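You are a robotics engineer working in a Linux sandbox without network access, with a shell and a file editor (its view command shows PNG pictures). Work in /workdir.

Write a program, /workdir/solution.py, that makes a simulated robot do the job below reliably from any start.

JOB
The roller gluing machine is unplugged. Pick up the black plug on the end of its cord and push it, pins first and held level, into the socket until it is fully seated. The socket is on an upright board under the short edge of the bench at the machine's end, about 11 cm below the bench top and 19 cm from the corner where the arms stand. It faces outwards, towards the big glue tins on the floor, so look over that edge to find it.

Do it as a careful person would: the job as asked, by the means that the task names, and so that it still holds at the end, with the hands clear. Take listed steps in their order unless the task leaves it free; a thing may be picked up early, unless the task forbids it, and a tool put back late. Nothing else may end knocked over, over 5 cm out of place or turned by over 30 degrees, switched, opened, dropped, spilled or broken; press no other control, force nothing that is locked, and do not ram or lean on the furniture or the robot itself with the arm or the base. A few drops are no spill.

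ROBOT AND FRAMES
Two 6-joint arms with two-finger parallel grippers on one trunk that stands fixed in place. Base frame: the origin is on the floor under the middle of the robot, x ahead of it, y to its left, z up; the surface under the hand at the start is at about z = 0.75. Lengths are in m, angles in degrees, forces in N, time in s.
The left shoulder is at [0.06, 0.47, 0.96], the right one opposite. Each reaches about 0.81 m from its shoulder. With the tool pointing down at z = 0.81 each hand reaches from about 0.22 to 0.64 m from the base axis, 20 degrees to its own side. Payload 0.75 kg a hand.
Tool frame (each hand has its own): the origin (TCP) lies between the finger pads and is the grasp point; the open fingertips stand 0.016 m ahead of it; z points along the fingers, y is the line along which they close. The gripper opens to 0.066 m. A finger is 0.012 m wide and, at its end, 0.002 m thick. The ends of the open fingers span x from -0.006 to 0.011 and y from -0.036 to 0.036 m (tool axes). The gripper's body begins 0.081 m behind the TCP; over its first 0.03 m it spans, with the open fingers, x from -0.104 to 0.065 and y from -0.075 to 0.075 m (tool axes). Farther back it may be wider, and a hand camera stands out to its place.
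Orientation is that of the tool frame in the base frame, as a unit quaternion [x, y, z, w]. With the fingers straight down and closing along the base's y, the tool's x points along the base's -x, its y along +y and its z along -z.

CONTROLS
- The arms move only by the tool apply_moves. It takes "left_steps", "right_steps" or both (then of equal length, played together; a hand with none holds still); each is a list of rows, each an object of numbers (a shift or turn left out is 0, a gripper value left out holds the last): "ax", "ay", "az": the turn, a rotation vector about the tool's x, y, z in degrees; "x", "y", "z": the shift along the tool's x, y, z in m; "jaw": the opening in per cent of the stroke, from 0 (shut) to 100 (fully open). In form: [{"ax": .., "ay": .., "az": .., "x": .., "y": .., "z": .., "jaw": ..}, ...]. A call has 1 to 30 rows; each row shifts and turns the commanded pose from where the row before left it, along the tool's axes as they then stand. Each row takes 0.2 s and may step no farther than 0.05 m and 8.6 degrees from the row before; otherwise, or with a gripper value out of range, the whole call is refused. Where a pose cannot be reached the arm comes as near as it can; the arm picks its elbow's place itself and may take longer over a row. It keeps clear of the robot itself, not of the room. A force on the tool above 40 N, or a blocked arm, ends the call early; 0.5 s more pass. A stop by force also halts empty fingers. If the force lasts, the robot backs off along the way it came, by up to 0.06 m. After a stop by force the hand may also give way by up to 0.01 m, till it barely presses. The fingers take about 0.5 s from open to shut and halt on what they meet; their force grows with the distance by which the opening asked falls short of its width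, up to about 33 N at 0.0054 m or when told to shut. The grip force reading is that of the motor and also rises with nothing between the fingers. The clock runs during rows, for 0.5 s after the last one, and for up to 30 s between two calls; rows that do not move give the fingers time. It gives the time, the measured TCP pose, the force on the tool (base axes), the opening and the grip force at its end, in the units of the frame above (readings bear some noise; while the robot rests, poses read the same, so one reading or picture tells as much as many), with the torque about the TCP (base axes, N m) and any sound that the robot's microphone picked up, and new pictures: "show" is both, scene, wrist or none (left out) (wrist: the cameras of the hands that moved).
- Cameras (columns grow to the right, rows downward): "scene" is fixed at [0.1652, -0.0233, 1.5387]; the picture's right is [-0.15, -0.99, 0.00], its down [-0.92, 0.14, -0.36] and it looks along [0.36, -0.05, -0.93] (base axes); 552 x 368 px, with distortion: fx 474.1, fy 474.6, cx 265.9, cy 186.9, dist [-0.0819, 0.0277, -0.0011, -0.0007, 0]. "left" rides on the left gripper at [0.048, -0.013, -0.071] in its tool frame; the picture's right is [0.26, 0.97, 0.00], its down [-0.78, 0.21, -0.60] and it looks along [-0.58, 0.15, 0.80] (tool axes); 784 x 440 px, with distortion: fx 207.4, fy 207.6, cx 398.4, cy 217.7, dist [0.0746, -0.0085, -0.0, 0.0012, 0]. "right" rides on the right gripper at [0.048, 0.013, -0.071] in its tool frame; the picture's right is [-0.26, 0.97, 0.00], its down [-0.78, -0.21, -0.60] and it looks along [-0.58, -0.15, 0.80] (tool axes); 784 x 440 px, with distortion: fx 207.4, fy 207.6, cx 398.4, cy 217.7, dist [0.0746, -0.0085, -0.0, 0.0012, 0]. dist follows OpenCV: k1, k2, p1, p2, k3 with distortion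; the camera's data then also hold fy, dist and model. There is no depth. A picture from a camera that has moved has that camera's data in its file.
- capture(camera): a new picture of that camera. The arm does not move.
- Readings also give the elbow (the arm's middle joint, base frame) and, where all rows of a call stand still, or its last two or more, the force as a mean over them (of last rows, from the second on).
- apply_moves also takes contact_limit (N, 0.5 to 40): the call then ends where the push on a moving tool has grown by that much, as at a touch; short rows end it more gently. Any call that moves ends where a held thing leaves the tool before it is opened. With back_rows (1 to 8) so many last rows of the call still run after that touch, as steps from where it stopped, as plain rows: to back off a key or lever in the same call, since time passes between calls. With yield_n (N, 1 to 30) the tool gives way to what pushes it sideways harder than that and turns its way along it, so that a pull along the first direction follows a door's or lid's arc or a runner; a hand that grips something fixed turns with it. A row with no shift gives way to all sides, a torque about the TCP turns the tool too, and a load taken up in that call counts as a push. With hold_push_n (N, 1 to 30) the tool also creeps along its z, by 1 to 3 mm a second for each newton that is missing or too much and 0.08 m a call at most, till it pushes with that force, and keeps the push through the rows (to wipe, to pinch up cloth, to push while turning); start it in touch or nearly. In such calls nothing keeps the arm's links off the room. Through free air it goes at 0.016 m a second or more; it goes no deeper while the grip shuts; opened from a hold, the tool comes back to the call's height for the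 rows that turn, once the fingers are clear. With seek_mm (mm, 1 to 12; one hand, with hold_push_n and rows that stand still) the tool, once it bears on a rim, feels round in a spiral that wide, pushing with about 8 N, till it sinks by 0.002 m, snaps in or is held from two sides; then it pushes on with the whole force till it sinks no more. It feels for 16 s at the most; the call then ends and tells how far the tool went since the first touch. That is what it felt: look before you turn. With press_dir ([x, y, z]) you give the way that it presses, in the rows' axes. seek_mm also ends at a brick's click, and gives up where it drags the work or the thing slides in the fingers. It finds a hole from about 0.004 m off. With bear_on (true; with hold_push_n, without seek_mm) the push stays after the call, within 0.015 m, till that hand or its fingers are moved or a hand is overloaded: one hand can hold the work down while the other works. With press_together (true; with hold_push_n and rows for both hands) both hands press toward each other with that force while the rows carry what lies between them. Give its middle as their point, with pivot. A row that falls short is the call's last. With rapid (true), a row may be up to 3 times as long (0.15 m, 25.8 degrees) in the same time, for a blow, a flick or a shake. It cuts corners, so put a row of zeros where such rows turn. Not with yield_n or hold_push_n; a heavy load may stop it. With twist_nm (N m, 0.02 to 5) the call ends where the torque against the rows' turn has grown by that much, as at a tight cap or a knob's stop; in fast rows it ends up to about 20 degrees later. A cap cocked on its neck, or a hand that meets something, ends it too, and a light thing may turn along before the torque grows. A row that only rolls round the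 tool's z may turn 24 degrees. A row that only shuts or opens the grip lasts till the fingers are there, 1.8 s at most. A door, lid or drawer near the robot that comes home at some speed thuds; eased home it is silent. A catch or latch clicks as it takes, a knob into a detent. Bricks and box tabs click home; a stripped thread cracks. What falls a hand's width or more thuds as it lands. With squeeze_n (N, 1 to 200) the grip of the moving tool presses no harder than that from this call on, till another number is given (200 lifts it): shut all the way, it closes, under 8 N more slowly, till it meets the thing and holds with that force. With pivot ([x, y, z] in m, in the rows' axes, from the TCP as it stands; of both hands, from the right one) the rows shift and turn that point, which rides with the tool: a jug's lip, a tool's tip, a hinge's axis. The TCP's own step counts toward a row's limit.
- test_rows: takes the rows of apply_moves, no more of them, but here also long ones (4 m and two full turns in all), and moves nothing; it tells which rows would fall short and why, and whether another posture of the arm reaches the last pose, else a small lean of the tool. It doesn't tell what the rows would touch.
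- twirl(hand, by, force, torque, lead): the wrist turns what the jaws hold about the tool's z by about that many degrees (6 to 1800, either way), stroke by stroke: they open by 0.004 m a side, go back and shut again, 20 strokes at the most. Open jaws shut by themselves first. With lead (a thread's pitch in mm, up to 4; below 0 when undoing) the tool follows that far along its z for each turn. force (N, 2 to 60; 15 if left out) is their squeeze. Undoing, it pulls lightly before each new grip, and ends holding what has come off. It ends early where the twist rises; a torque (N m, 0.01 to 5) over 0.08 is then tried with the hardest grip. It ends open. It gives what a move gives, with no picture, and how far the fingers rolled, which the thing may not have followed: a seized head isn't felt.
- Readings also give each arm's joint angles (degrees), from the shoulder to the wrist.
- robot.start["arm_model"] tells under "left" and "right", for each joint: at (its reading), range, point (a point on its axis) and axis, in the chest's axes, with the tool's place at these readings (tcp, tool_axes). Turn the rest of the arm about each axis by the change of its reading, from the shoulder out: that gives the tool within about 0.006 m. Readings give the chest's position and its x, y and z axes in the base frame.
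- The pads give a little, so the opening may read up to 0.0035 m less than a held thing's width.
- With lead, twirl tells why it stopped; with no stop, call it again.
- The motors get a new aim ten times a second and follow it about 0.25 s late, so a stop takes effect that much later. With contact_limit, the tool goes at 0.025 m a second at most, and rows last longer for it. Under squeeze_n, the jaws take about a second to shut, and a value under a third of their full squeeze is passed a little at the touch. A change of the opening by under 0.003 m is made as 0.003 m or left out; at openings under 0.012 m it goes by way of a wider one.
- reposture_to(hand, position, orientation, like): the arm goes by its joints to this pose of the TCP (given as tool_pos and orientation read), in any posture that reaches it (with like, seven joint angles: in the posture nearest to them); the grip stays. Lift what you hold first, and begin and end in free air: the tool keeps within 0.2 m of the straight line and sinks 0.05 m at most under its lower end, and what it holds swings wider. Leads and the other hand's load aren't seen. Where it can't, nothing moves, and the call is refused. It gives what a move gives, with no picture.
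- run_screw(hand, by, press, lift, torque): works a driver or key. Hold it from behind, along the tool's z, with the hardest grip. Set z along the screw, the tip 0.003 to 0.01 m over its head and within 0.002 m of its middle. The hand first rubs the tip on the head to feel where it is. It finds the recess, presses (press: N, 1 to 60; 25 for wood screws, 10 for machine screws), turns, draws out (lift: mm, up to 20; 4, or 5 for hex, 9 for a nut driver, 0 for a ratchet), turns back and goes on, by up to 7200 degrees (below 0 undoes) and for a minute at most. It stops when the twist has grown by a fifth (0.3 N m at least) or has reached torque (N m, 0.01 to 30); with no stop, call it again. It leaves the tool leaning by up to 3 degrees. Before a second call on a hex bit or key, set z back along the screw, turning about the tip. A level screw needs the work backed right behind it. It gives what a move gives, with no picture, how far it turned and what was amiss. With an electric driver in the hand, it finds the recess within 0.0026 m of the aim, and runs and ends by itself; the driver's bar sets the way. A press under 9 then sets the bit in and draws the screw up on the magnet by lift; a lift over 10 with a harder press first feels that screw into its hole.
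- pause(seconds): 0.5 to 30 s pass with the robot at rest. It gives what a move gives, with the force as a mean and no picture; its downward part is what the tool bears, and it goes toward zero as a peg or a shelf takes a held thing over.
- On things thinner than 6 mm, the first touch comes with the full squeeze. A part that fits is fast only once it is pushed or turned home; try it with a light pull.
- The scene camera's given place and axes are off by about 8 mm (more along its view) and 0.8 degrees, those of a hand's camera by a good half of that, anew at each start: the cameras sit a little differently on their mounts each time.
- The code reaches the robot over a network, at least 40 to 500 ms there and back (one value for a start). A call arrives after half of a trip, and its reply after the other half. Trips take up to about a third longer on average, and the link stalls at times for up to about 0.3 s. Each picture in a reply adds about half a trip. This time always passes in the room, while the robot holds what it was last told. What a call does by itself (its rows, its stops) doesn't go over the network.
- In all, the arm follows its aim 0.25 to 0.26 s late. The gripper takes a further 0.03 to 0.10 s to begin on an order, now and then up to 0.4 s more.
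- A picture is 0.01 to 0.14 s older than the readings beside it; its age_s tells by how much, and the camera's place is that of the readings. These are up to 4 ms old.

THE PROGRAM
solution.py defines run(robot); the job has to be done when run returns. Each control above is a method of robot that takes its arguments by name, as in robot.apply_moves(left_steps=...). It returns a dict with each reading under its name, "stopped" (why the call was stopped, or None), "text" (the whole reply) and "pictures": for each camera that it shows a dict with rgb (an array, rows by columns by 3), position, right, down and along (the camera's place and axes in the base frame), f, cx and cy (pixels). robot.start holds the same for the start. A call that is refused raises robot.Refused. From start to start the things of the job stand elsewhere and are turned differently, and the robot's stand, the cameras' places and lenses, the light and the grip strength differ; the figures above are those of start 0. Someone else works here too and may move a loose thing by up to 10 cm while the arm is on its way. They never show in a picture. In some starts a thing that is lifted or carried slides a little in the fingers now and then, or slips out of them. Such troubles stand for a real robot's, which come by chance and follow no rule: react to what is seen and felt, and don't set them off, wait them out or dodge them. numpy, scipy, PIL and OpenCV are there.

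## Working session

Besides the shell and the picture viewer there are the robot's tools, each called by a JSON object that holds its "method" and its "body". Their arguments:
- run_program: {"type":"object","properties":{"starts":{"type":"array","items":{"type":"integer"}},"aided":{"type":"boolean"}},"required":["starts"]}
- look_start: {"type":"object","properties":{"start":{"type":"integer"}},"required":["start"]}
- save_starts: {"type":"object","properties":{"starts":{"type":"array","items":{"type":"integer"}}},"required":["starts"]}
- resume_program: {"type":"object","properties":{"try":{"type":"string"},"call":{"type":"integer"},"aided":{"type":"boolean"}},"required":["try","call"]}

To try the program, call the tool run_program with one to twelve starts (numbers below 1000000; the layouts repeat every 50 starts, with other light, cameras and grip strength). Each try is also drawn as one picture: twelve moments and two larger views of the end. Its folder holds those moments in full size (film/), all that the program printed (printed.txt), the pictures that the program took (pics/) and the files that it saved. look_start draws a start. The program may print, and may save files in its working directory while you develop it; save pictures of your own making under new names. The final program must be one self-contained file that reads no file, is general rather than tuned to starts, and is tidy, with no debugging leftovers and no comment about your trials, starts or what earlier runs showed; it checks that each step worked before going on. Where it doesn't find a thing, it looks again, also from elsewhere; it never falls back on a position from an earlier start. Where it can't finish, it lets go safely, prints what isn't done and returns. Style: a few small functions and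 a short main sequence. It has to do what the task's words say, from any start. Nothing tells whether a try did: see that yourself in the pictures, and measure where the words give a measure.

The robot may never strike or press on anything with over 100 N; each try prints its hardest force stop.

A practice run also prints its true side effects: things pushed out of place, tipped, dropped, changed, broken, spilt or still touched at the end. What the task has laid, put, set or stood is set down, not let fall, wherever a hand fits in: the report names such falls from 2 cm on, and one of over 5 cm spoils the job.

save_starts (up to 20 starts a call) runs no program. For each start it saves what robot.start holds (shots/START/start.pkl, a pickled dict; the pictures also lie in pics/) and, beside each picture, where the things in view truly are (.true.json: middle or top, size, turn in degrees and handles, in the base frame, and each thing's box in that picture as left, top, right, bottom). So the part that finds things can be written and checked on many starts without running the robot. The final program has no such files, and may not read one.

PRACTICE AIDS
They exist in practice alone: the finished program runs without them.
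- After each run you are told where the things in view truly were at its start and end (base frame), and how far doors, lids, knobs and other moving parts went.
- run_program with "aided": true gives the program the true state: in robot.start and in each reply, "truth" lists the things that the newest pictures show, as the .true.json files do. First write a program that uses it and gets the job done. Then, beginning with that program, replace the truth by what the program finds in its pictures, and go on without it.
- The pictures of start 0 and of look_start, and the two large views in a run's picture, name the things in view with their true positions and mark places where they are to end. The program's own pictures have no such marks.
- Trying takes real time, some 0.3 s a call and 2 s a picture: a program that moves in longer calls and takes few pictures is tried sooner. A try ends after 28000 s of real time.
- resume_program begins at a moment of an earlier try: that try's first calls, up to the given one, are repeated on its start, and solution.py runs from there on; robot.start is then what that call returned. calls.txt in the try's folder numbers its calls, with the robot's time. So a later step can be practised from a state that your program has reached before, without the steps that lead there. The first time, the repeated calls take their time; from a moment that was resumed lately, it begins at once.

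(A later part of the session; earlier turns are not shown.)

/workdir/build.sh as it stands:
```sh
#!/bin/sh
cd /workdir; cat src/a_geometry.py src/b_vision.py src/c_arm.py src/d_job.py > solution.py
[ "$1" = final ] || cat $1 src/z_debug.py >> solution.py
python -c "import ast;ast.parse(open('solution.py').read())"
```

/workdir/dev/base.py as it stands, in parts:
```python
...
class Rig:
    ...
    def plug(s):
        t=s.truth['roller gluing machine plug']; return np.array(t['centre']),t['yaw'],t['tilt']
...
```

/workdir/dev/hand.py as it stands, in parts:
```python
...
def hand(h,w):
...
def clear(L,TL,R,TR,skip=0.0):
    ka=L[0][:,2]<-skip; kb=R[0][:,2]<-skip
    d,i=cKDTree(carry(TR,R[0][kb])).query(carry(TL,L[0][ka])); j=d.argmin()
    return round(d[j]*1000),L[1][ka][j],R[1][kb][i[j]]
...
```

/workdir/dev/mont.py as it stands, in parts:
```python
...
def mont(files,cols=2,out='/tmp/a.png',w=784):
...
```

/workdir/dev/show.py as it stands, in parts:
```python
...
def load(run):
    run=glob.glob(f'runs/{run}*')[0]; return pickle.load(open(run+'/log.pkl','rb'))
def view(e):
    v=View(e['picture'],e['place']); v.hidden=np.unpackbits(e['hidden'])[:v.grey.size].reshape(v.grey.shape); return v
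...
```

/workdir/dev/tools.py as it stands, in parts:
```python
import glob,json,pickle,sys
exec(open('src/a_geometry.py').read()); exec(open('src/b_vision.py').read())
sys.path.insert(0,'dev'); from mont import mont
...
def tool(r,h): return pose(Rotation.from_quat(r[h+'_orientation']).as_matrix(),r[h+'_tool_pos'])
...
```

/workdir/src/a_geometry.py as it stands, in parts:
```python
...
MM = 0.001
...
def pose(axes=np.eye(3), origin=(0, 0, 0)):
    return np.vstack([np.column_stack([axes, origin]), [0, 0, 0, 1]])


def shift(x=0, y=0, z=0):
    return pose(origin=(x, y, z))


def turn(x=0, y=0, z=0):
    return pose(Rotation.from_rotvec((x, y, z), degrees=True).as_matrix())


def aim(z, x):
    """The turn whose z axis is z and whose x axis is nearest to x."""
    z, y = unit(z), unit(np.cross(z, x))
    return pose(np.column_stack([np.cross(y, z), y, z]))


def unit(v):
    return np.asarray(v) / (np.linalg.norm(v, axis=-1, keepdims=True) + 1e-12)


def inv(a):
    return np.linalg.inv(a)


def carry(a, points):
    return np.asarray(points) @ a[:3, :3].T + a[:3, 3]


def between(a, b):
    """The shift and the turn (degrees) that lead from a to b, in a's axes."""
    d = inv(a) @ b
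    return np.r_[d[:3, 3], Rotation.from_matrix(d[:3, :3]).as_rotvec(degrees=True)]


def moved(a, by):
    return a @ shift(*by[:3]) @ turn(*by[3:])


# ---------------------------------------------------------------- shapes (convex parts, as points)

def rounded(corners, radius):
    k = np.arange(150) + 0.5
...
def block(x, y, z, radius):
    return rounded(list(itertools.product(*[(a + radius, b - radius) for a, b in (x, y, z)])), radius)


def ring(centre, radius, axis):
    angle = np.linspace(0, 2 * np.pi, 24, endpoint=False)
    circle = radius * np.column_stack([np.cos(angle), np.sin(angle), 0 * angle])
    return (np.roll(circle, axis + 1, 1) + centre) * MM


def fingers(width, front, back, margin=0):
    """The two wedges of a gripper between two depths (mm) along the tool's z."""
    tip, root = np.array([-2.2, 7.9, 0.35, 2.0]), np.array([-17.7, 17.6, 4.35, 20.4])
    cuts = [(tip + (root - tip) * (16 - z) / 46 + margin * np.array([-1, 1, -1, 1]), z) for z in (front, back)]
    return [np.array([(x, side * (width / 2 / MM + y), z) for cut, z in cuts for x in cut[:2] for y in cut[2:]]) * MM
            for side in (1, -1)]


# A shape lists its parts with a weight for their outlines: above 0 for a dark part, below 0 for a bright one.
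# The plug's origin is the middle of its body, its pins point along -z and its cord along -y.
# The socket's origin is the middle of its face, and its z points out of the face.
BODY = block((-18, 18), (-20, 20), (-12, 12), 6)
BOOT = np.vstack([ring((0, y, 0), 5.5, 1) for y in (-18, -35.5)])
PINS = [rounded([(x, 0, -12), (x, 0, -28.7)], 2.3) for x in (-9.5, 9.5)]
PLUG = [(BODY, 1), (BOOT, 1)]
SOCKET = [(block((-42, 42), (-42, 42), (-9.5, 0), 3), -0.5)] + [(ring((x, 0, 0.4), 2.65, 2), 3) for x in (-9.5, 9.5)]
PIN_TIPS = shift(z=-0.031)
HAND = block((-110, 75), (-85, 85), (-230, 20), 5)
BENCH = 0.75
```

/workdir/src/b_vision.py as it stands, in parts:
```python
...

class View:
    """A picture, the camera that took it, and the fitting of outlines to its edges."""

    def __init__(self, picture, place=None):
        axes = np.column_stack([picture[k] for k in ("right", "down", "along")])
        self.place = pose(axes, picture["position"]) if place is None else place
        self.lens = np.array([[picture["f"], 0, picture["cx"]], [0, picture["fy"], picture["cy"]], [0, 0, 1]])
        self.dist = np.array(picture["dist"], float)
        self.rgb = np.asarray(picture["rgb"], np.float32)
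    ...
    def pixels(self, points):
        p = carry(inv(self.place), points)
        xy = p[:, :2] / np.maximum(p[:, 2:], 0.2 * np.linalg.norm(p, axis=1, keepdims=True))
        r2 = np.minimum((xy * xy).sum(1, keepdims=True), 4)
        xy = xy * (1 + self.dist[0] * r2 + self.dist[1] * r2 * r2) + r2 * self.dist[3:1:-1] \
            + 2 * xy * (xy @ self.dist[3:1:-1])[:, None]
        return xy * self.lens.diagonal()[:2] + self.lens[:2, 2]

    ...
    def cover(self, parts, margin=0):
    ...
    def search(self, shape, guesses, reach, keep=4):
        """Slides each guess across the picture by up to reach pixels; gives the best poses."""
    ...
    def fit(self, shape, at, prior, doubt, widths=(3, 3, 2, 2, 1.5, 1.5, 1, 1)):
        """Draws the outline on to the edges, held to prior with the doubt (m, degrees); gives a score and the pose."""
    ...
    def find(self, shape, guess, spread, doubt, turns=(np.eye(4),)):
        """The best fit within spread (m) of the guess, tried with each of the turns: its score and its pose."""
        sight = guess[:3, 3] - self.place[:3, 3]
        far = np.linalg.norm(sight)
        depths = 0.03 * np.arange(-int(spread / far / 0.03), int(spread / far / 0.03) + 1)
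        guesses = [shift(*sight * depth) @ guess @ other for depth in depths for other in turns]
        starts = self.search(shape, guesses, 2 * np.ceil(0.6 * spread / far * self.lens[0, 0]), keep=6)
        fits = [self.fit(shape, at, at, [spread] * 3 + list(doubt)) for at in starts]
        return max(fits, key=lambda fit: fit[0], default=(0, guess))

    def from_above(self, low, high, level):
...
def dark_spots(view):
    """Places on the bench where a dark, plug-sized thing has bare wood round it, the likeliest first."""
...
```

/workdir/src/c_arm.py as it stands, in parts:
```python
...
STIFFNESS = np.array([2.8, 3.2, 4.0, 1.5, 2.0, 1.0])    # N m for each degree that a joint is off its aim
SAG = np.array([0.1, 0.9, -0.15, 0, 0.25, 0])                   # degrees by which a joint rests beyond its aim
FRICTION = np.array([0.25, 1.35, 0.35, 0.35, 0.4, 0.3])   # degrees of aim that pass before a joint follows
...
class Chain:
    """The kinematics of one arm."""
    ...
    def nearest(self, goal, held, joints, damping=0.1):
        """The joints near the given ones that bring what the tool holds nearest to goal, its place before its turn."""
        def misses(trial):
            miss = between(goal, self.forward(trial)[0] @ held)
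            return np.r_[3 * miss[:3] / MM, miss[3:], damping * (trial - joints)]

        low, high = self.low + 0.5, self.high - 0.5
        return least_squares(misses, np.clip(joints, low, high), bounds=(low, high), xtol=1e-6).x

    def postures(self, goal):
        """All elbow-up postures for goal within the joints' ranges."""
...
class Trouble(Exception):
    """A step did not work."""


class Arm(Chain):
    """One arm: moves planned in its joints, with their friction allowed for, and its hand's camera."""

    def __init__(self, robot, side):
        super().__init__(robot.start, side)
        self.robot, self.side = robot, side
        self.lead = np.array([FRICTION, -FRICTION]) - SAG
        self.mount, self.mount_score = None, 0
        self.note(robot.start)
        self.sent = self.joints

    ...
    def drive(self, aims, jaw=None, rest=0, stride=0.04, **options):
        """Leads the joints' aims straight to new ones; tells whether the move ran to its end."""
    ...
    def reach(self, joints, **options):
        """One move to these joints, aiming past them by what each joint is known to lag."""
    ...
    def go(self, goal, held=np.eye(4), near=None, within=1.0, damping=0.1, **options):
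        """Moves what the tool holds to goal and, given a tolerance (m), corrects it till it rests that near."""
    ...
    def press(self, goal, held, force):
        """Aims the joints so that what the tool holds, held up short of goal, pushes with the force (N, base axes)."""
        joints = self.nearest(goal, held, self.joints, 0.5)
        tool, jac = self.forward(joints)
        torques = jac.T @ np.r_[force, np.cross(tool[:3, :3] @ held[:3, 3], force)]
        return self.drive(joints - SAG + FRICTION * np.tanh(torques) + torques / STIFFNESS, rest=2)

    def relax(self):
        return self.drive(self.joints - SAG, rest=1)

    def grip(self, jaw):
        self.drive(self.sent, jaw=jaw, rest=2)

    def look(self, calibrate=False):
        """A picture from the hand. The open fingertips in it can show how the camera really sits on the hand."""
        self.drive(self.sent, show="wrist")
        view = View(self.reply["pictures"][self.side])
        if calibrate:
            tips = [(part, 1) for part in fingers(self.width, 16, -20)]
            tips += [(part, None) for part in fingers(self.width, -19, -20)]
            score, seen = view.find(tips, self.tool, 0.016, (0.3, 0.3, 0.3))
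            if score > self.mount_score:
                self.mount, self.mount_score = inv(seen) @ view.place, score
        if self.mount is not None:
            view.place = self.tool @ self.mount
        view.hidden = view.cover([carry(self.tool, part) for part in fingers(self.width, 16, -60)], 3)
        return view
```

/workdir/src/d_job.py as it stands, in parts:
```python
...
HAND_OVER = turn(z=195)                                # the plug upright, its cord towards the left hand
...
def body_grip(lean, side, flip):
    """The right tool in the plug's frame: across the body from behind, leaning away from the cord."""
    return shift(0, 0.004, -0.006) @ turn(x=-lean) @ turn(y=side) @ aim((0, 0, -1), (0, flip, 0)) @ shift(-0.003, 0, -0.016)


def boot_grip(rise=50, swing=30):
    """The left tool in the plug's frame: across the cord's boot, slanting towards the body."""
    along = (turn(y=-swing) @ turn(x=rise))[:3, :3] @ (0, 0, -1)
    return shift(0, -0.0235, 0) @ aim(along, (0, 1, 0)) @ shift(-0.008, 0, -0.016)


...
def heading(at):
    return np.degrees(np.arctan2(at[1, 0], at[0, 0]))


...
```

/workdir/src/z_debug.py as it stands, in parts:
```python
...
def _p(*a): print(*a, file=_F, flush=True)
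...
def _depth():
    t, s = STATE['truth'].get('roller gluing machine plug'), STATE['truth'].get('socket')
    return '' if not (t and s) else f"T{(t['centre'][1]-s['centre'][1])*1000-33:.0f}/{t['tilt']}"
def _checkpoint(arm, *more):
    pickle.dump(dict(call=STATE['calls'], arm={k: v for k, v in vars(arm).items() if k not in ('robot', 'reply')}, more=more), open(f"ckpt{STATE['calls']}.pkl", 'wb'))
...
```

```bash
cd /workdir && python - <<'E'
p='src/a_geometry.py'; s=open(p).read()
s=s.replace("BENCH = 0.75","""HAND_CORNERS = np.array([(x, side * y, z) for side in (1, -1) for x, y, z in
                         ((22, 75, -81), (-22, 75, -81), (65, 25, -67), (-104, 25, -95))]) * MM
BENCH = 0.75""")
open(p,'w').write(s)
p='src/b_vision.py'; s=open(p).read()
s+='''

def clutter_round(view, spot):
    """Marks what differs from the bare wood round a spot on the bench."""
    logs = np.log(cv2.medianBlur(np.uint8(view.rgb), 13) + 12.0)
    near = view.cover([spot + ring((0, 0, 0), 60, 2)]) > 0
    return cv2.dilate(np.uint8(np.abs(logs - np.median(logs[near], axis=0)).max(2) > 0.4), np.ones((17, 17)))
'''
open(p,'w').write(s)
E
cat > /tmp/grip.py <<'E'
def strain(joints):
    """How hard a posture is on the arm: 0 when it is well within its reach."""
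    return max(0, 18 - joints[2]) + 3 * max(0, joints[1] - 67) + max(0, 15 - joints[4]) + max(0, abs(joints[5]) - 165)


def crowding(scene, clutter, tool):
    """How low the hand's corners hang over the bench and over the things on it."""
    corners = carry(tool, HAND_CORNERS)
    u, v = np.int32(np.clip(scene.pixels(corners), 0, scene.size - 1)).T
    height = (corners[:, 2] - BENCH) / MM
    return 0.4 * clutter[v, u] @ np.maximum(140 - height, 0) + 2 * max(0, 60 - height.min())


def choose_grip(right, plug, meeting, scene):
    """The body grip that suits the plug's place and the hand-over, and unwinds the cord on the way between them."""
    clutter = clutter_round(scene, plug[:3, 3])
    unwind = heading(meeting) % 360 - ((heading(plug) + 30) % 360 - 30)
    choices = []
    for lean, flip in itertools.product((-45, -30, 0, 10, 20, 30, 45), (1, -1)):
        gives = right.postures(meeting @ body_grip(max(lean, 0), 0, flip))
        for side in (0, -8, 8, -16, 16):
            grip = body_grip(lean, side, flip)
            for take, give in itertools.product(right.postures(plug @ grip), gives):
                spin = (give - take) @ (1, 0, 0, 0, 0, -1)
                cost = 3 * strain(take) + crowding(scene, clutter, plug @ grip) + abs(side) + 0.2 * abs(lean - 25)
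                if lean < 0:
                    cost += 90 + 50 * (flip > 0)
                else:
                    cost += 3 * strain(give) + max(0, 20 - lean) * (1.5 + flip / 2) + 30 * (abs(spin - unwind) > 180)
                choices.append((cost, grip, take, give if lean >= 0 else None, (lean, side, flip, round(spin), round(unwind))))
    if not choices:
        raise Trouble("the plug is out of reach")
    return min(choices, key=lambda choice: choice[0])
E
cat > dev/grips.py <<'E'
exec(open('dev/hand.py').read().split("if __name__")[0]); exec(open('src/d_job.py').read()); exec(open('/tmp/grip.py').read())
np.set_printoptions(precision=0); import time
Rh=hand('right',0.033); L=hand('left',0.014); R=hand('right',0.018); I=[]
for s in range(30):
    T={}
    for f in glob.glob(f'shots/{s}/pics/*.true.json'):
        d=json.load(open(f)); d=d if isinstance(d,list) else d.get('things',d)
        for t in d: T[t['name']]=t
    st=pickle.load(open(f'shots/{s}/start.pkl','rb')); right=Chain(st,'right'); p=T['roller gluing machine plug']
    k=np.array(T['wooden mallet']['centre'][:2])-(0.264,-0.314) if 'wooden mallet' in T else np.array([.48,.048])
    tilt=-45 if p['tilt']>40 else p['tilt']; plug=shift(*p['centre'])@turn(z=p['yaw'])@turn(x=tilt)@shift(z=0.0095)
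    meeting=shift(k[0]-0.06,k[1]-0.09,0.82)@HAND_OVER; scene=View(st['pictures']['scene']); t0=time.time()
    cost,grip,take,give,info=choose_grip(right,plug,meeting,scene)
    P=carry(plug@grip,Rh[0]); dr=np.linalg.norm(P[:,:2]-k-(0.123,-0.236),axis=1)-0.039; dz=P[:,2]-0.87
    print(s,round(cost),info,take,give,'mallet',round(1000*np.where((dr>0)&(dz>0),np.hypot(dr,dz),np.maximum(dr,dz)).min()),'hands',clear(L,boot_grip(),R,body_grip(info[0],0,info[2]),0.02)[0],clear(L,boot_grip(42,40),R,body_grip(info[0],0,info[2]),0.02)[0],round(time.time()-t0,1))
    if s in (4,29,7,2):
        c=clutter_round(scene,plug[:3,3]); im=np.ascontiguousarray(scene.rgb[...,::-1].astype('u1')); im[c>0,2]=255
        for u in scene.pixels(carry(plug@grip,HAND_CORNERS)): cv2.circle(im,tuple(int(a) for a in u),2,(0,255,0),-1)
        I.append(im)
mont(I,4,w=480)
E
python dev/grips.py
```

```text
0 7 (30, 0, 1, 217, 199) [ 46.  61.  41.  -6.  85. 140.] [ 32.  43.  74.  34.  59. -90.] mallet 141 hands 56 52 0.5
1 9 (20, 8, 1, -34, -42) [  35.   57.   51.   19.   72. -117.] [ 39.  37.  83.  23.  54. -79.] mallet 49 hands 46 31 0.6
2 9 (30, 0, 1, 150, 106) [ 55.  50.  69. -33.  49.  76.] [ 44.  35.  90.  37.  47. -85.] mallet 93 hands 56 52 0.7
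3 104 (-45, 0, -1, -110, -110) [47. 57. 51.  0. 72. 12.] None mallet 124 hands 0 0 0.8
4 48 (0, 8, -1, -40, -40) [42. 61. 42.  1. 69. 76.] [ 49.  49.  56.   0.  74. 124.] mallet 14 hands 14 4 0.6
5 1 (20, 0, 1, 26, 27) [ 32.  42.  82.  21.  44. -59.] [ 39.  36.  83.  23.  54. -79.] mallet 21 hands 46 31 0.6
6 1 (20, 0, 1, 117, 94) [ 46.  44.  78. -17.  43.  46.] [ 39.  36.  83.  23.  54. -78.] mallet 102 hands 46 31 0.6
7 18 (20, 0, 1, 51, 44) [ 35.  33.  98.  11.  36. -34.] [ 43.  30.  94.  24.  48. -77.] mallet 12 hands 46 31 0.5
8 119 (-45, -8, -1, -108, -111) [55. 55. 55. -8. 73. 21.] None mallet 182 hands 0 0 0.7
9 13 (10, 0, -1, -75, -80) [35. 63. 37.  2. 83. 29.] [ 34.  40.  75.  11.  62. 104.] mallet 82 hands 26 22 0.6
10 1 (20, 0, 1, 191, 181) [ 44.  24. 113.  10.  39. 113.] [ 38.  26. 103.  26.  46. -84.] mallet 134 hands 46 31 0.4
11 4 (45, 0, 1, 191, 127) [ 43.  35.  95. -26.  44.  83.] [  27.   29.  110.   63.   51. -124.] mallet 55 hands 67 62 0.4
12 7 (30, 0, 1, 111, 79) [39. 33. 99. -7. 33. 18.] [ 39.  30.  99.  40.  45. -93.] mallet 33 hands 56 52 0.6
13 6 (30, 0, -1, -9, -2) [37. 39. 91. 39. 46. 83.] [39. 41. 78. 35. 53. 94.] mallet 78 hands 51 53 0.4
14 20 (20, 0, 1, 126, 104) [ 50.  52.  62. -19.  54.  59.] [ 39.  37.  83.  23.  54. -79.] mallet 138 hands 46 31 0.6
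15 16 (30, 0, 1, 210, 187) [ 55.  51.  61.  -2.  70. 138.] [ 35.  36.  88.  37.  52. -92.] mallet 180 hands 56 52 0.5
16 41 (10, 16, 1, 37, 25) [ 35.  40.  85. -10.  40. -37.] [ 39.  46.  63.  10.  67. -70.] mallet 61 hands 21 6 0.5
17 21 (20, 0, 1, 6, 2) [ 44.  39.  85.  17.  49. -69.] [ 43.  30.  94.  24.  48. -77.] mallet 109 hands 46 31 0.5
18 38 (20, -16, 1, 163, 146) [ 59.  58.  50. -24.  60. 107.] [ 43.  42.  72.  21.  58. -72.] mallet 156 hands 46 31 0.8
19 8 (30, 0, 1, -47, -66) [  37.   58.   50.   18.   90. -137.] [ 35.  36.  88.  37.  52. -92.] mallet 81 hands 56 52 0.5
20 4 (45, 0, 1, -40, -81) [  53.   42.   79.   12.   69. -139.] [  33.   32.  104.   63.   49. -118.] mallet 166 hands 67 62 0.4
21 18 (20, 0, 1, 133, 108) [ 43.  38.  87. -16.  44.  57.] [ 34.  32.  92.  24.  52. -85.] mallet 99 hands 46 31 0.5
22 1 (30, 0, 1, 162, 138) [45. 42. 78. -3. 59. 79.] [ 35.  36.  88.  37.  52. -92.] mallet 76 hands 56 52 0.5
23 2 (30, 0, 1, 172, 149) [38. 53. 58. -2. 69. 82.] [ 35.  36.  88.  37.  52. -92.] mallet 19 hands 56 52 0.7
24 19 (20, 0, 1, 127, 100) [ 54.  35.  95. -21.  40.  64.] [ 39.  36.  83.  23.  54. -78.] mallet 158 hands 46 31 0.5
25 26 (20, 0, 1, 122, 93) [ 53.  38.  88. -21.  40.  56.] [ 43.  30.  94.  24.  48. -77.] mallet 123 hands 46 31 0.6
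26 20 (20, 16, 1, -7, -8) [ 34.  39.  86.  15.  37. -88.] [ 43.  42.  72.  21.  58. -72.] mallet 20 hands 46 31 0.5
27 8 (30, 0, 1, 157, 131) [45. 32. 99. -4. 49. 73.] [ 30.  32.  95.  38.  51. -99.] mallet 121 hands 56 52 0.4
28 4 (45, 0, 1, 219, 169) [ 63.  47.  71. -13.  72. 132.] [  39.   36.   96.   62.   47. -111.] mallet 157 hands 67 62 0.3
29 1 (20, 0, 1, 91, 80) [25. 43. 78.  0. 48. -1.] [ 31.  39.  79.  23.  59. -85.] mallet 20 hands 46 31 0.5
```

View /tmp/a.png

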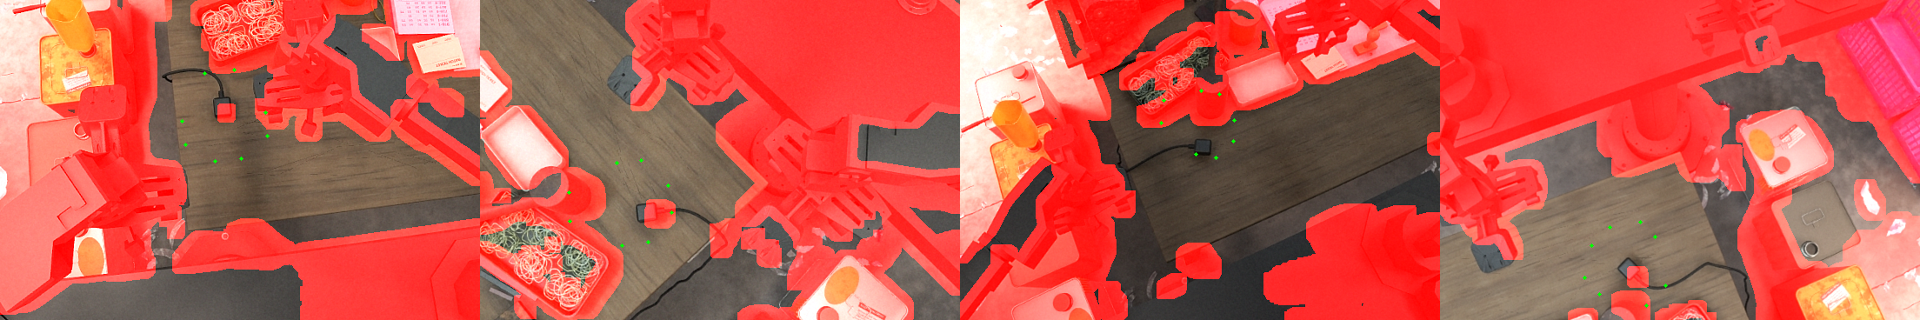

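```bash
cd /workdir && python - <<'E'
p='src/b_vision.py'; s=open(p).read()
a=s.index("    near = view.cover([spot")
s=s[:a]+'''    logs -= np.median(logs[view.cover([spot + ring((0, 0, 0), 60, 2)]) > 0], axis=0)
    differs = (np.abs(logs).max(2) > 0.5) | (np.ptp(logs, axis=2) > 0.14)
    return cv2.dilate(np.uint8(differs), np.ones((21, 21)))
'''
open(p,'w').write(s)
E
sed -i 's/np.maximum(140 - height, 0)/np.maximum(150 - height, 0)/; s/return 0.4 \* clutter/return 0.25 * clutter/' /tmp/grip.py; sed -i 's/if s in (4,29,7,2)/if s in (4,29,7,5,23,26,16,12)/' dev/grips.py;  python dev/grips.py | awk '{print}' | sed 's/\[[^]]*\]//g' | paste - - 
```

```text
0 7 (30, 0, 1, 217, 199)   mallet 141 hands 56 52 0.6	1 9 (20, 8, 1, -34, -42)   mallet 49 hands 46 31 0.7
2 8 (30, 0, 1, 150, 106)   mallet 93 hands 56 52 0.7	3 129 (-45, 0, -1, -110, -110)  None mallet 124 hands 0 0 0.8
4 45 (10, 8, 1, -38, -40)   mallet 32 hands 21 6 0.7	5 1 (20, 0, 1, 26, 27)   mallet 21 hands 46 31 0.6
6 1 (20, 0, 1, 117, 94)   mallet 102 hands 46 31 0.6	7 20 (20, 8, 1, 63, 44)   mallet 29 hands 46 31 0.5
8 124 (-45, -8, -1, -108, -111)  None mallet 182 hands 0 0 0.7	9 13 (10, 0, -1, -75, -80)   mallet 82 hands 26 22 0.5
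10 1 (20, 0, 1, 191, 181)   mallet 134 hands 46 31 0.4	11 4 (45, 0, 1, 191, 127)   mallet 55 hands 67 62 0.5
12 9 (20, 0, 1, 95, 79)   mallet 20 hands 46 31 0.6	13 17 (20, -16, 1, -4, -2)   mallet 81 hands 46 31 0.5
14 14 (30, -8, 1, 147, 104)   mallet 138 hands 56 52 0.7	15 24 (20, 0, 1, 196, 187)   mallet 168 hands 46 31 0.5
16 40 (20, 16, 1, 35, 25)   mallet 60 hands 46 31 0.6	17 27 (30, 8, 1, 4, 2)   mallet 94 hands 56 52 0.6
18 55 (10, -16, 1, 154, 146)   mallet 132 hands 21 6 0.7	19 17 (20, 0, 1, -57, -66)   mallet 92 hands 46 31 0.5
20 4 (45, 0, 1, -40, -81)   mallet 166 hands 67 62 0.4	21 17 (20, 0, 1, 133, 108)   mallet 99 hands 46 31 0.5
22 1 (20, 0, 1, 147, 138)   mallet 54 hands 46 31 0.5	23 4 (30, 0, 1, 172, 149)   mallet 19 hands 56 52 0.7
24 17 (20, 0, 1, 127, 100)   mallet 158 hands 46 31 0.5	25 24 (20, 0, 1, 122, 93)   mallet 123 hands 46 31 0.7
26 22 (20, 16, 1, -7, -8)   mallet 20 hands 46 31 0.5	27 23 (20, 16, 1, 144, 131)   mallet 101 hands 46 31 0.4
28 4 (45, 0, 1, 219, 169)   mallet 157 hands 67 62 0.4	29 1 (20, 0, 1, 91, 80)   mallet 20 hands 46 31 0.6
```

View /tmp/a.png

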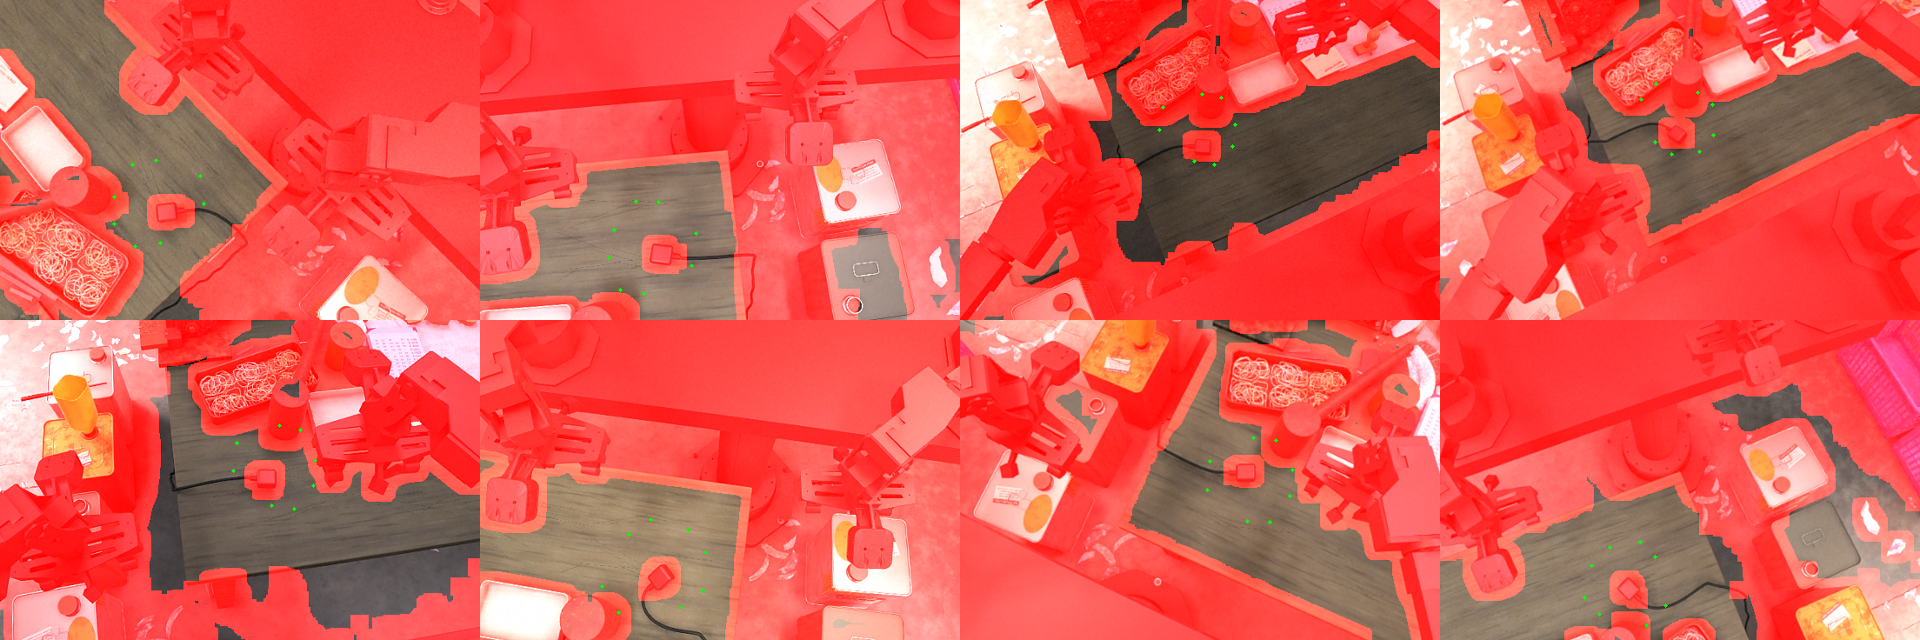

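```bash
cd /workdir && grep '!!' runs/023_start5/debug.txt | cut -c130-400; cat runs/02[23]*/debug.txt runs/01*/debug.txt 2>/dev/null| grep '!!' | sed 's/.*measured one//; s/.*drive//' | cut -c1-100 | sort | uniq -c; tail -8 runs/023_start5/calls.txt | cut -c1-200
```

```text
m after the stop); the commanded pose is now the measured one snap []
      4  None []
      2  None snap []
      1  None thud []
      1  snap []
61 87.8 s apply_moves
62 89.0 s apply_moves
63 90.2 s apply_moves
64 91.3 s apply_moves
65 92.3 s apply_moves
66 93.9 s apply_moves
67 95.5 s apply_moves
68 96.4 s apply_moves
```

```bash
cd /workdir && cat > src/d_job.py <<'E'


# ---------------------------------------------------------------- finding the socket and the plug

FACING = turn(x=-90)           # the socket faces +y; a plug turned like this has its cord up
HAND_OVER = turn(z=195)        # the plug upright, its cord towards the left hand
TAKING, PLUGGING = (44, 50, 74, 75, 44, 110), (38, 33, 95, 46, 20, -61)        # postures of the left arm
RIGHT_REST = shift(0.33, -0.45, 1.0) @ turn(y=180)


def find_socket(left):
    """Looks back under the bench's edge, from further places if need be."""
    guesses = [shift(x, y, BENCH - 0.11) @ FACING for x in np.arange(0.33, 0.64, 0.025) for y in np.arange(-0.12, 0.12, 0.015)]
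    for place in ((0.46, 0.13, 0.75), (0.40, 0.14, 0.72), (0.52, 0.14, 0.72), (0.46, 0.19, 0.78)):
        left.go(shift(*place) @ turn(x=-15) @ HAND_OVER @ boot_grip(50, 30), near=TAKING)
        view = left.look(calibrate=True)
        score, socket = best(view.find(SOCKET, at, 0.015, (5, 5, 5)) for at in view.search(SOCKET, guesses, 16, keep=3))
        if score > 0.6:
            return socket
    raise Trouble("the socket was not found")


def plug_on_bench(view, spread):
    """The plug in a view of the bench, standing on its pins or tipped either way; or None."""
    turns = [turn(z=yaw) @ turn(x=tilt) for yaw in range(0, 360, 20) for tilt in (-45, 0, 28)]
    score, plug = best(view.find(PLUG, shift(*spot), spread, (15, 4, 10), turns) for spot in dark_spots(view)[:3])
    return plug if score > 0.58 else None


def find_plug(robot, left, right, meeting):
    """A view of the bench and the plug in it: from the scene camera or, failing that, from the right hand."""
    view = View(robot.capture(camera="scene")["pictures"]["scene"])
    view.hidden = view.cover([carry(arm.tool, HAND) for arm in (left, right)])
    plug = plug_on_bench(view, 0.008)
    for x, y in ((0, -0.03), (-0.08, -0.1), (0.05, -0.12)):
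        if plug is None:
            above = shift(x, y, 0.16) @ meeting @ turn(z=-195) @ turn(y=180)
            right.go(above, near=right.postures(RIGHT_REST)[0], damping=0.01, jaw=100)
            view = right.look(calibrate=True)
            plug = plug_on_bench(view, 0.02)
    if plug is None:
        raise Trouble("the plug was not found")
    return view, plug


def follow(view, shape, guess, spread, name):
    """A thing that should be near the guess; searched for more widely if it is not."""
    found = view.find(shape, guess, spread, (5, 5, 5))
    if found[0] < 0.65:
        turns = [turn(*by) for by in itertools.product((-14, 0, 14), repeat=3) if np.count_nonzero(by) < 3]
        score, at = view.find(shape, guess, spread + 0.008, (8, 8, 8), turns)
        found = best([found, (score - 0.05, at)])
    if found[0] < 0.5:
        raise Trouble(f"the {name} is not where it should be")
    return found[1]


# ---------------------------------------------------------------- picking the plug up and handing it over

def body_grip(lean, side, flip):
    """The right tool in the plug's frame: across the body from behind, leaning away from the cord."""
    return shift(0, 0.004, -0.006) @ turn(x=-lean) @ turn(y=side) @ aim((0, 0, -1), (0, flip, 0)) @ shift(-0.003, 0, -0.016)


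def boot_grip(rise, swing):
    """The left tool in the plug's frame: across the cord's boot, slanting towards the body."""
    along = (turn(y=-swing) @ turn(x=rise))[:3, :3] @ (0, 0, -1)
    return shift(0, -0.0235, 0) @ aim(along, (0, 1, 0)) @ shift(-0.008, 0, -0.016)


def choose_boot_grip(left, socket):
    """The farther the socket, the more the hand has to point along the arm."""
    for grip in (boot_grip(50, 30), boot_grip(46, 35), boot_grip(42, 40)):
        if left.nearest(socket @ shift(z=0.02), inv(grip), np.array(PLUGGING, float), 0.01)[1] < left.high[1] - 3:
            break
    return grip


def strain(joints):
    """How hard a posture is on the arm: 0 when it is well within its reach."""
    return max(0, 18 - joints[2]) + 3 * max(0, joints[1] - 67) + max(0, 15 - joints[4]) + max(0, abs(joints[5]) - 165)


def crowding(view, clutter, tool):
    """How low the hand's corners hang over the bench and over the things on it."""
    corners = carry(tool, HAND_CORNERS)
    u, v = np.int32(np.clip(view.pixels(corners), 0, view.size - 1)).T
    height = (corners[:, 2] - BENCH) / MM
    return 0.25 * clutter[v, u] @ np.maximum(150 - height, 0) + 2 * max(0, 60 - height.min())


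def choose_body_grip(right, plug, meeting, view):
    """The grip and the postures for taking and giving the plug, with the cord unwinding on the way between them.
    A grip that leans towards the cord leaves the left hand no room, and has no posture for giving."""
    clutter = clutter_round(view, plug[:3, 3])
    unwind = heading(meeting) % 360 - ((heading(plug) + 30) % 360 - 30)
    choices = []
    for lean, side, flip in itertools.product((-45, -30, 0, 10, 20, 30, 45), (0, -8, 8, -16, 16), (1, -1)):
        grip = body_grip(lean, side, flip)
        for take in right.postures(plug @ grip):
            cost = 3 * strain(take) + crowding(view, clutter, plug @ grip) + abs(side) + 0.2 * abs(lean - 25)
            if lean < 0:
                choices.append((cost + 90 + 50 * (flip > 0), grip, take, None))
                continue
            for give in right.postures(meeting @ body_grip(lean, 0, flip)):
                winds = abs((give - take) @ (1, 0, 0, 0, 0, -1) - unwind) > 180
                choices.append((cost + 3 * strain(give) + max(0, 20 - lean) * (1.5 + flip / 2) + 30 * winds, grip, take, give))
    if not choices:
        raise Trouble("the plug is out of reach")
    return min(choices, key=lambda choice: choice[0])[1:]


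def pick_up(right, view, seen, meeting):
    """Takes the plug by its body and lifts it; gives the posture for handing it over."""
    grip, take, give = choose_body_grip(right, seen, meeting, view)
    right.go(shift(z=0.11) @ seen @ grip, near=take, damping=0.01, jaw=100)
    plug = plug_on_bench(right.look(calibrate=True), 0.025)
    if plug is None or np.linalg.norm((plug - seen)[:2, 3]) > 0.05:
        raise Trouble("the plug is no longer where it was seen")
    view.place = shift(*(plug - seen)[:3, 3]) @ view.place
    grip, take, give = choose_body_grip(right, plug, meeting, view)
    _p('grip', between(np.eye(4), grip)[:3] * 1000, grip[:3, 2], take, give)
    right.go(shift(z=0.10) @ plug @ grip, near=take, damping=0.01)
    for height, spread in ((0.05, 0.015), (0.02, 0.006)):
        insist(right.go(shift(z=height) @ plug @ grip, near=take, stride=0.02), "the right hand met something")
        plug = follow(right.look(calibrate=True), PLUG, plug, spread, "plug")
    insist(right.go(plug @ grip, within=0.002, stride=0.015), "the right hand met something")
    right.grip(0)
    insist(0.031 < right.width < 0.038, "the plug was not gripped")
    right.held = inv(right.tool) @ plug
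    insist(right.go(shift(z=0.03) @ right.tool, stride=0.015), "the plug was not lifted")
    if give is None:
        set_down(right, plug @ PIN_TIPS @ turn(x=15 - np.degrees(np.arcsin(plug[2, 1]))) @ inv(PIN_TIPS), right.joints)
        raise Trouble("the plug had to be stood upright first")
    return give


def set_down(arm, place, near):
    arm.go(shift(z=0.02) @ place, arm.held, near, damping=0.01, stride=0.02)
    arm.go(shift(z=-0.003) @ place, arm.held, stride=0.01)
    arm.grip(100)


def hand_over(right, left, give, grip):
    """The right hand holds the plug up, and the left hand takes it by the boot."""
    insist(right.reach(give, stride=0.02) and right.width > 0.031, "the plug left the right hand")
    plug = follow(right.look(), PLUG, right.tool @ right.held, 0.008, "plug")
    right.held = inv(right.tool) @ plug
    shape = PLUG + [(carry(inv(right.held), part), weight) for part, weight in finger_shape(right.width + 0.001, -28)]
    left.go(plug @ grip @ shift(z=-0.08), near=TAKING, damping=0.01, jaw=100)
    turns = [turn(z=yaw) @ turn(x=tilt) for yaw in (-6, 0, 6) for tilt in (-6, 0, 6)]
    plug = left.look(calibrate=True).find(shape, plug, 0.05, (6, 6, 6), turns)[1]
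    for back, spread, jaw in ((0.045, 0.012, 100), (0.02, 0.006, 45)):
        insist(left.go(plug @ grip @ shift(z=-back), stride=0.015, jaw=jaw), "the left hand met something")
        plug = follow(left.look(), shape, plug, spread, "plug")
    for _ in range(4):
        insist(left.go(plug @ grip, within=0.001, stride=0.01), "the left hand met something")
        plug = follow(left.look(), shape, plug, 0.004, "plug")
        _p('   boot', between(plug @ grip, left.tool) * (1e3, 1e3, 1e3, 1, 1, 1))
        if np.linalg.norm(between(plug @ grip, left.tool)[:3]) < 0.0025:
            break
    left.grip(0)
    insist(0.008 < left.width < 0.012, "the boot was not gripped")
    left.held = inv(left.tool) @ plug
    right.grip(100)
    right.go(right.tool @ shift(z=-0.06))
    right.reach(right.postures(RIGHT_REST)[0])
    left.held = inv(left.tool) @ follow(left.look(), PLUG, left.tool @ left.held, 0.006, "plug")
    _p('   held', between(inv(grip), left.held) * (1e3, 1e3, 1e3, 1, 1, 1))
    insist(np.linalg.norm(between(inv(grip), left.held)[3:]) < 15, "the plug sits askew in the left hand")


def clear_hands(left, right, meeting):
    """Puts a held plug back on the bench, and takes both hands away, open."""
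    for arm, near in ((left, TAKING), (right, right.joints)):
        if arm.held is not None and arm.width > 0.006:
            plug = arm.tool @ arm.held
            if plug[2, 3] < BENCH:
                arm.go(shift(y=0.05) @ arm.tool, damping=0.5, stride=0.01)
                arm.go(shift(z=meeting[2, 3] - plug[2, 3]) @ arm.tool, stride=0.02)
            place = meeting if arm is left else plug
            arm.go(place, arm.held, near, damping=0.01, stride=0.02)
            set_down(arm, pose(place[:3, :3], (*place[:2, 3], BENCH + 0.031)), arm.joints)
        if arm.tool[2, 3] < 0.9 and not arm.parked:
            arm.grip(100 if arm.held is None else 60)
            arm.go(arm.tool @ shift(z=-0.05), damping=0.5, stride=0.015)
    right.go(shift(z=max(0, 0.92 - right.tool[2, 3])) @ right.tool, damping=0.5)
    right.reach(right.postures(RIGHT_REST)[0])


# ---------------------------------------------------------------- plugging in

def sight(left, socket, spread=0.004):
    """Sees the held plug and the socket in one picture; gives the socket and the pin tips' shift and turn from it."""
    insist(left.width > 0.006, "the plug left the left hand")
    view = left.look()
    plug = follow(view, PLUG, left.tool @ left.held, 0.004, "plug")
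    left.held = inv(left.tool) @ plug
    view.hidden |= view.cover([carry(plug, part) for part in [BODY, BOOT] + PINS], 3)
    socket = follow(view, SOCKET, socket, spread, "socket")
    _p('   tips', between(socket, plug @ PIN_TIPS) * (1e3, 1e3, 1e3, 1, 1, 1), _depth())
    return socket, between(socket, plug @ PIN_TIPS)


def bring_to_socket(left, socket):
    insist(left.go(shift(0, 0.07, 0.16) @ socket, left.held, PLUGGING, damping=0.01, stride=0.02), "the plug was not carried")
    left.held = inv(left.tool) @ follow(left.look(), PLUG, left.tool @ left.held, 0.006, "plug")
    for rise, gap, spread in ((0.04, 0.06, 0.03), (0.015, 0.03, 0.01), (0.005, 0.014, 0.01)):
        insist(left.go(socket @ shift(0, -rise, gap), left.held @ PIN_TIPS, stride=0.015), "the plug was not carried")
        socket = sight(left, socket, spread)[0]
    return socket


def start_pins(left, socket):
    """Steers the pins into the holes, picture by picture, till they are deep enough to bear the plug."""
    socket, miss = sight(left, socket)
    _checkpoint(left, socket)
    pushes = 0
    for _ in range(45):
        off, gap, tilt = np.hypot(*miss[:2]), miss[2], np.hypot(*miss[3:5])
        pushes = pushes + 1 if gap < -0.002 else 0
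        if tilt < 5 and gap < (-0.008 if pushes < 8 else -0.006):
            return socket
        if gap < -0.002:
            step = 0.004 if tilt < 4 else 0.001
        elif gap > 0.002 or (off < 0.002 and tilt < 4):
            step = max(0.002, 0.4 * gap)
        else:
            step = -0.001 if tilt < 4 else -0.008
        left.go(socket @ shift(z=gap - step), left.held @ PIN_TIPS, damping=0.1 if gap - step > 0.004 else 0.5, stride=0.01)
        socket, miss = sight(left, socket)
    raise Trouble("the pins did not go into the holes")


def inspect(left, socket):
    """The socket, and how far the back of the plug in it stands off its face."""
    view = left.look()
    fingers_alone = view.hidden
    view.hidden = view.hidden | view.cover([carry(socket, block((-20, 20), (-45, 22), (0, 42), 5))])
    socket = follow(view, SOCKET, socket, 0.01, "socket")
    view.hidden = fingers_alone
    guesses = [socket @ shift(z=z) for z in np.arange(0.012, 0.03, 0.003)]
    score, plug = best(view.fit(PLUG, at, at, (0.0005, 0.001, 0.003, 2, 2, 2), (2, 1.5, 1, 1)) for at in guesses)
    _p('   tips', round(score, 2), between(socket, plug @ PIN_TIPS) * (1e3, 1e3, 1e3, 1, 1, 1), _depth())
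    insist(score > 0.4, "the plug did not stay in the socket")
    return socket, between(socket, plug)[2] + 0.012


def push(left, socket, tip, back):
    """Pushes on the middle of the plug's back with shut fingertips, ever harder; tells whether the plug clicked."""
    left.grip(0)
    left.go(socket @ shift(z=back + 0.003), tip, within=0.002, stride=0.01, damping=0.2)
    start, clicked = between(socket, left.tool @ tip), False
    _p('   finger', start * (1e3, 1e3, 1e3, 1, 1, 1))
    for force in (6, 12, 17, 22, 27, 32, 38):
        done = left.press(socket @ shift(z=between(socket, left.tool @ tip)[2]), tip, -force * socket[:3, 2])
        now, clicked = between(socket, left.tool @ tip), "snap" in str(left.reply.get("heard"))
        _p('   finger', force, now * (1e3, 1e3, 1e3, 1, 1, 1))
        if clicked or not done or np.hypot(*(now - start)[:2]) > 0.008:
            break
    left.relax()
    left.go(shift(-0.005, 0.025, 0.01) @ left.tool, stride=0.01, damping=0.5)
    left.grip(100)
    return clicked


def press_home(left, socket, grip):
    """Lets go of the boot, which lies too far from the pins' line for a firm push, and pushes the plug's back."""
    left.relax()
    left.grip(45)
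    left.go(shift(-0.015, 0.04, 0.015) @ left.tool, stride=0.01, damping=0.5)
    tip = inv(aim(grip[:3, 2], (0, 0, 1)) @ shift(0.002, 0, -0.016))
    _checkpoint(left, socket, grip)
    left.go(socket @ shift(0, -0.01, 0.065), tip, damping=0.2, jaw=100)
    socket, back = inspect(left, socket)
    for _ in range(5):
        left.go(socket @ shift(z=back + 0.01), tip, stride=0.01, damping=0.2)
        socket, back = inspect(left, socket)
        clicked = push(left, socket, tip, back)
        socket, back = inspect(left, socket)
        if clicked and back < 0.026:
            return
    raise Trouble("the plug is in the socket but did not click home")


def fetch_and_start(robot, left, right, socket, grip, meeting):
    """Gets the pins into the socket; after a mishap it clears the hands and begins again."""
    for tries_left in range(5, -1, -1):
        try:
            give = pick_up(right, *find_plug(robot, left, right, meeting), meeting)
            left.parked = False
            hand_over(right, left, give, grip)
            return start_pins(left, bring_to_socket(left, socket))
        except Trouble as trouble:
            _p('TROUBLE', trouble)
            clear_hands(left, right, meeting)
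            if not tries_left:
                raise
            print(f"Once more: {trouble}.")
            socket = find_socket(left)
            left.parked = True


def run(robot):
    left, right = Arm(robot, "left"), Arm(robot, "right")
    try:
        right.reach(right.postures(RIGHT_REST)[0])
        socket = find_socket(left)
        left.parked, right.parked = True, False
        grip = choose_boot_grip(left, socket)
        meeting = shift(socket[0, 3] - 0.06, socket[1, 3] - 0.10, BENCH + 0.07) @ HAND_OVER
        press_home(left, fetch_and_start(robot, left, right, socket, grip, meeting), grip)
        print("The plug is seated in the socket.")
    except (Trouble, robot.Refused) as trouble:
        print(f"The plug is not seated: {trouble}.")
    left.go(shift(-0.03, 0.06, 0.08) @ left.tool, damping=0.5)
E
python - <<'E'
p='src/a_geometry.py'; s=open(p).read()
s=s.replace('''    return a @ shift(*by[:3]) @ turn(*by[3:])
''','''    return a @ shift(*by[:3]) @ turn(*by[3:])


def heading(a):
    return np.degrees(np.arctan2(a[1, 0], a[0, 0]))
''')
s=s.replace('''def fingers(width, front, back, margin=0):''','''def fingers(width, front, back):''').replace(" + margin * np.array([-1, 1, -1, 1])","")
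s=s.replace('''# A shape lists its parts with a weight for their outlines: above 0 for a dark part, below 0 for a bright one.
''','''def finger_shape(width, back):
    """The fingers' outline from their tips to a depth (mm) along the tool's z."""
    return [(part, 1) for part in fingers(width, 16, back)] + [(part, None) for part in fingers(width, back + 1, -60)]


# A shape lists its parts with a weight for their outlines: above 0 for a dark part, below 0 for a bright one,
# None for a part that only hides others.
''')
open(p,'w').write(s)
p='src/b_vision.py'; s=open(p).read()
s=s.replace('''class View:''','''def best(fits):
    return max(fits, key=lambda fit: fit[0], default=(0, None))


class View:''')
s=s.replace('''        fits = [self.fit(shape, at, at, [spread] * 3 + list(doubt)) for at in starts]
        return max(fits, key=lambda fit: fit[0], default=(0, guess))
''','''        return best([(0, guess)] + [self.fit(shape, at, at, [spread] * 3 + list(doubt)) for at in starts])
''')
s=s.replace('''    return cv2.dilate(np.uint8(differs)''','''    differs[view.cover([spot + ring((0, 0, 0), 40, 2)]) > 0] = False
    return cv2.dilate(np.uint8(differs)''')
open(p,'w').write(s)
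p='src/c_arm.py'; s=open(p).read()
s=s.replace('''        low, high = self.low + 0.5, self.high - 0.5
''','''        low, high = self.low + 0.4, np.clip(joints, self.high - 0.4, self.high) + 1e-6
''')
s=s.replace('''    """A step did not work."""
''','''    """A step did not work."""


def insist(worked, otherwise):
    if not worked:
        raise Trouble(otherwise)
''')
s=s.replace("        self.mount, self.mount_score = None, 0\n","        self.mount, self.mount_score = None, 0\n        self.held = None\n")
s=s.replace('''        return self.drive(joints - SAG + FRICTION * np.tanh(torques) + torques / STIFFNESS, rest=2)''','''        onward = self.nearest(shift(*0.005 * unit(force)) @ goal, held, joints, 0.5) - joints
        return self.drive(joints + np.where(onward > -0.02, *self.lead) + torques / STIFFNESS, rest=2)''')
s=s.replace('''        self.drive(self.sent, jaw=jaw, rest=2)
''','''        self.drive(self.sent, jaw=jaw, rest=2)
        self.held = None
''')
s=s.replace('''            tips = [(part, 1) for part in fingers(self.width, 16, -20)]
            tips += [(part, None) for part in fingers(self.width, -19, -20)]
            score, seen = view.find(tips, self.tool, 0.016, (0.3, 0.3, 0.3))''','''            score, seen = view.find(finger_shape(self.width, -20), self.tool, 0.016, (0.3, 0.3, 0.3))''')
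open(p,'w').write(s)
E
./build.sh
```

```text
(no output)
```

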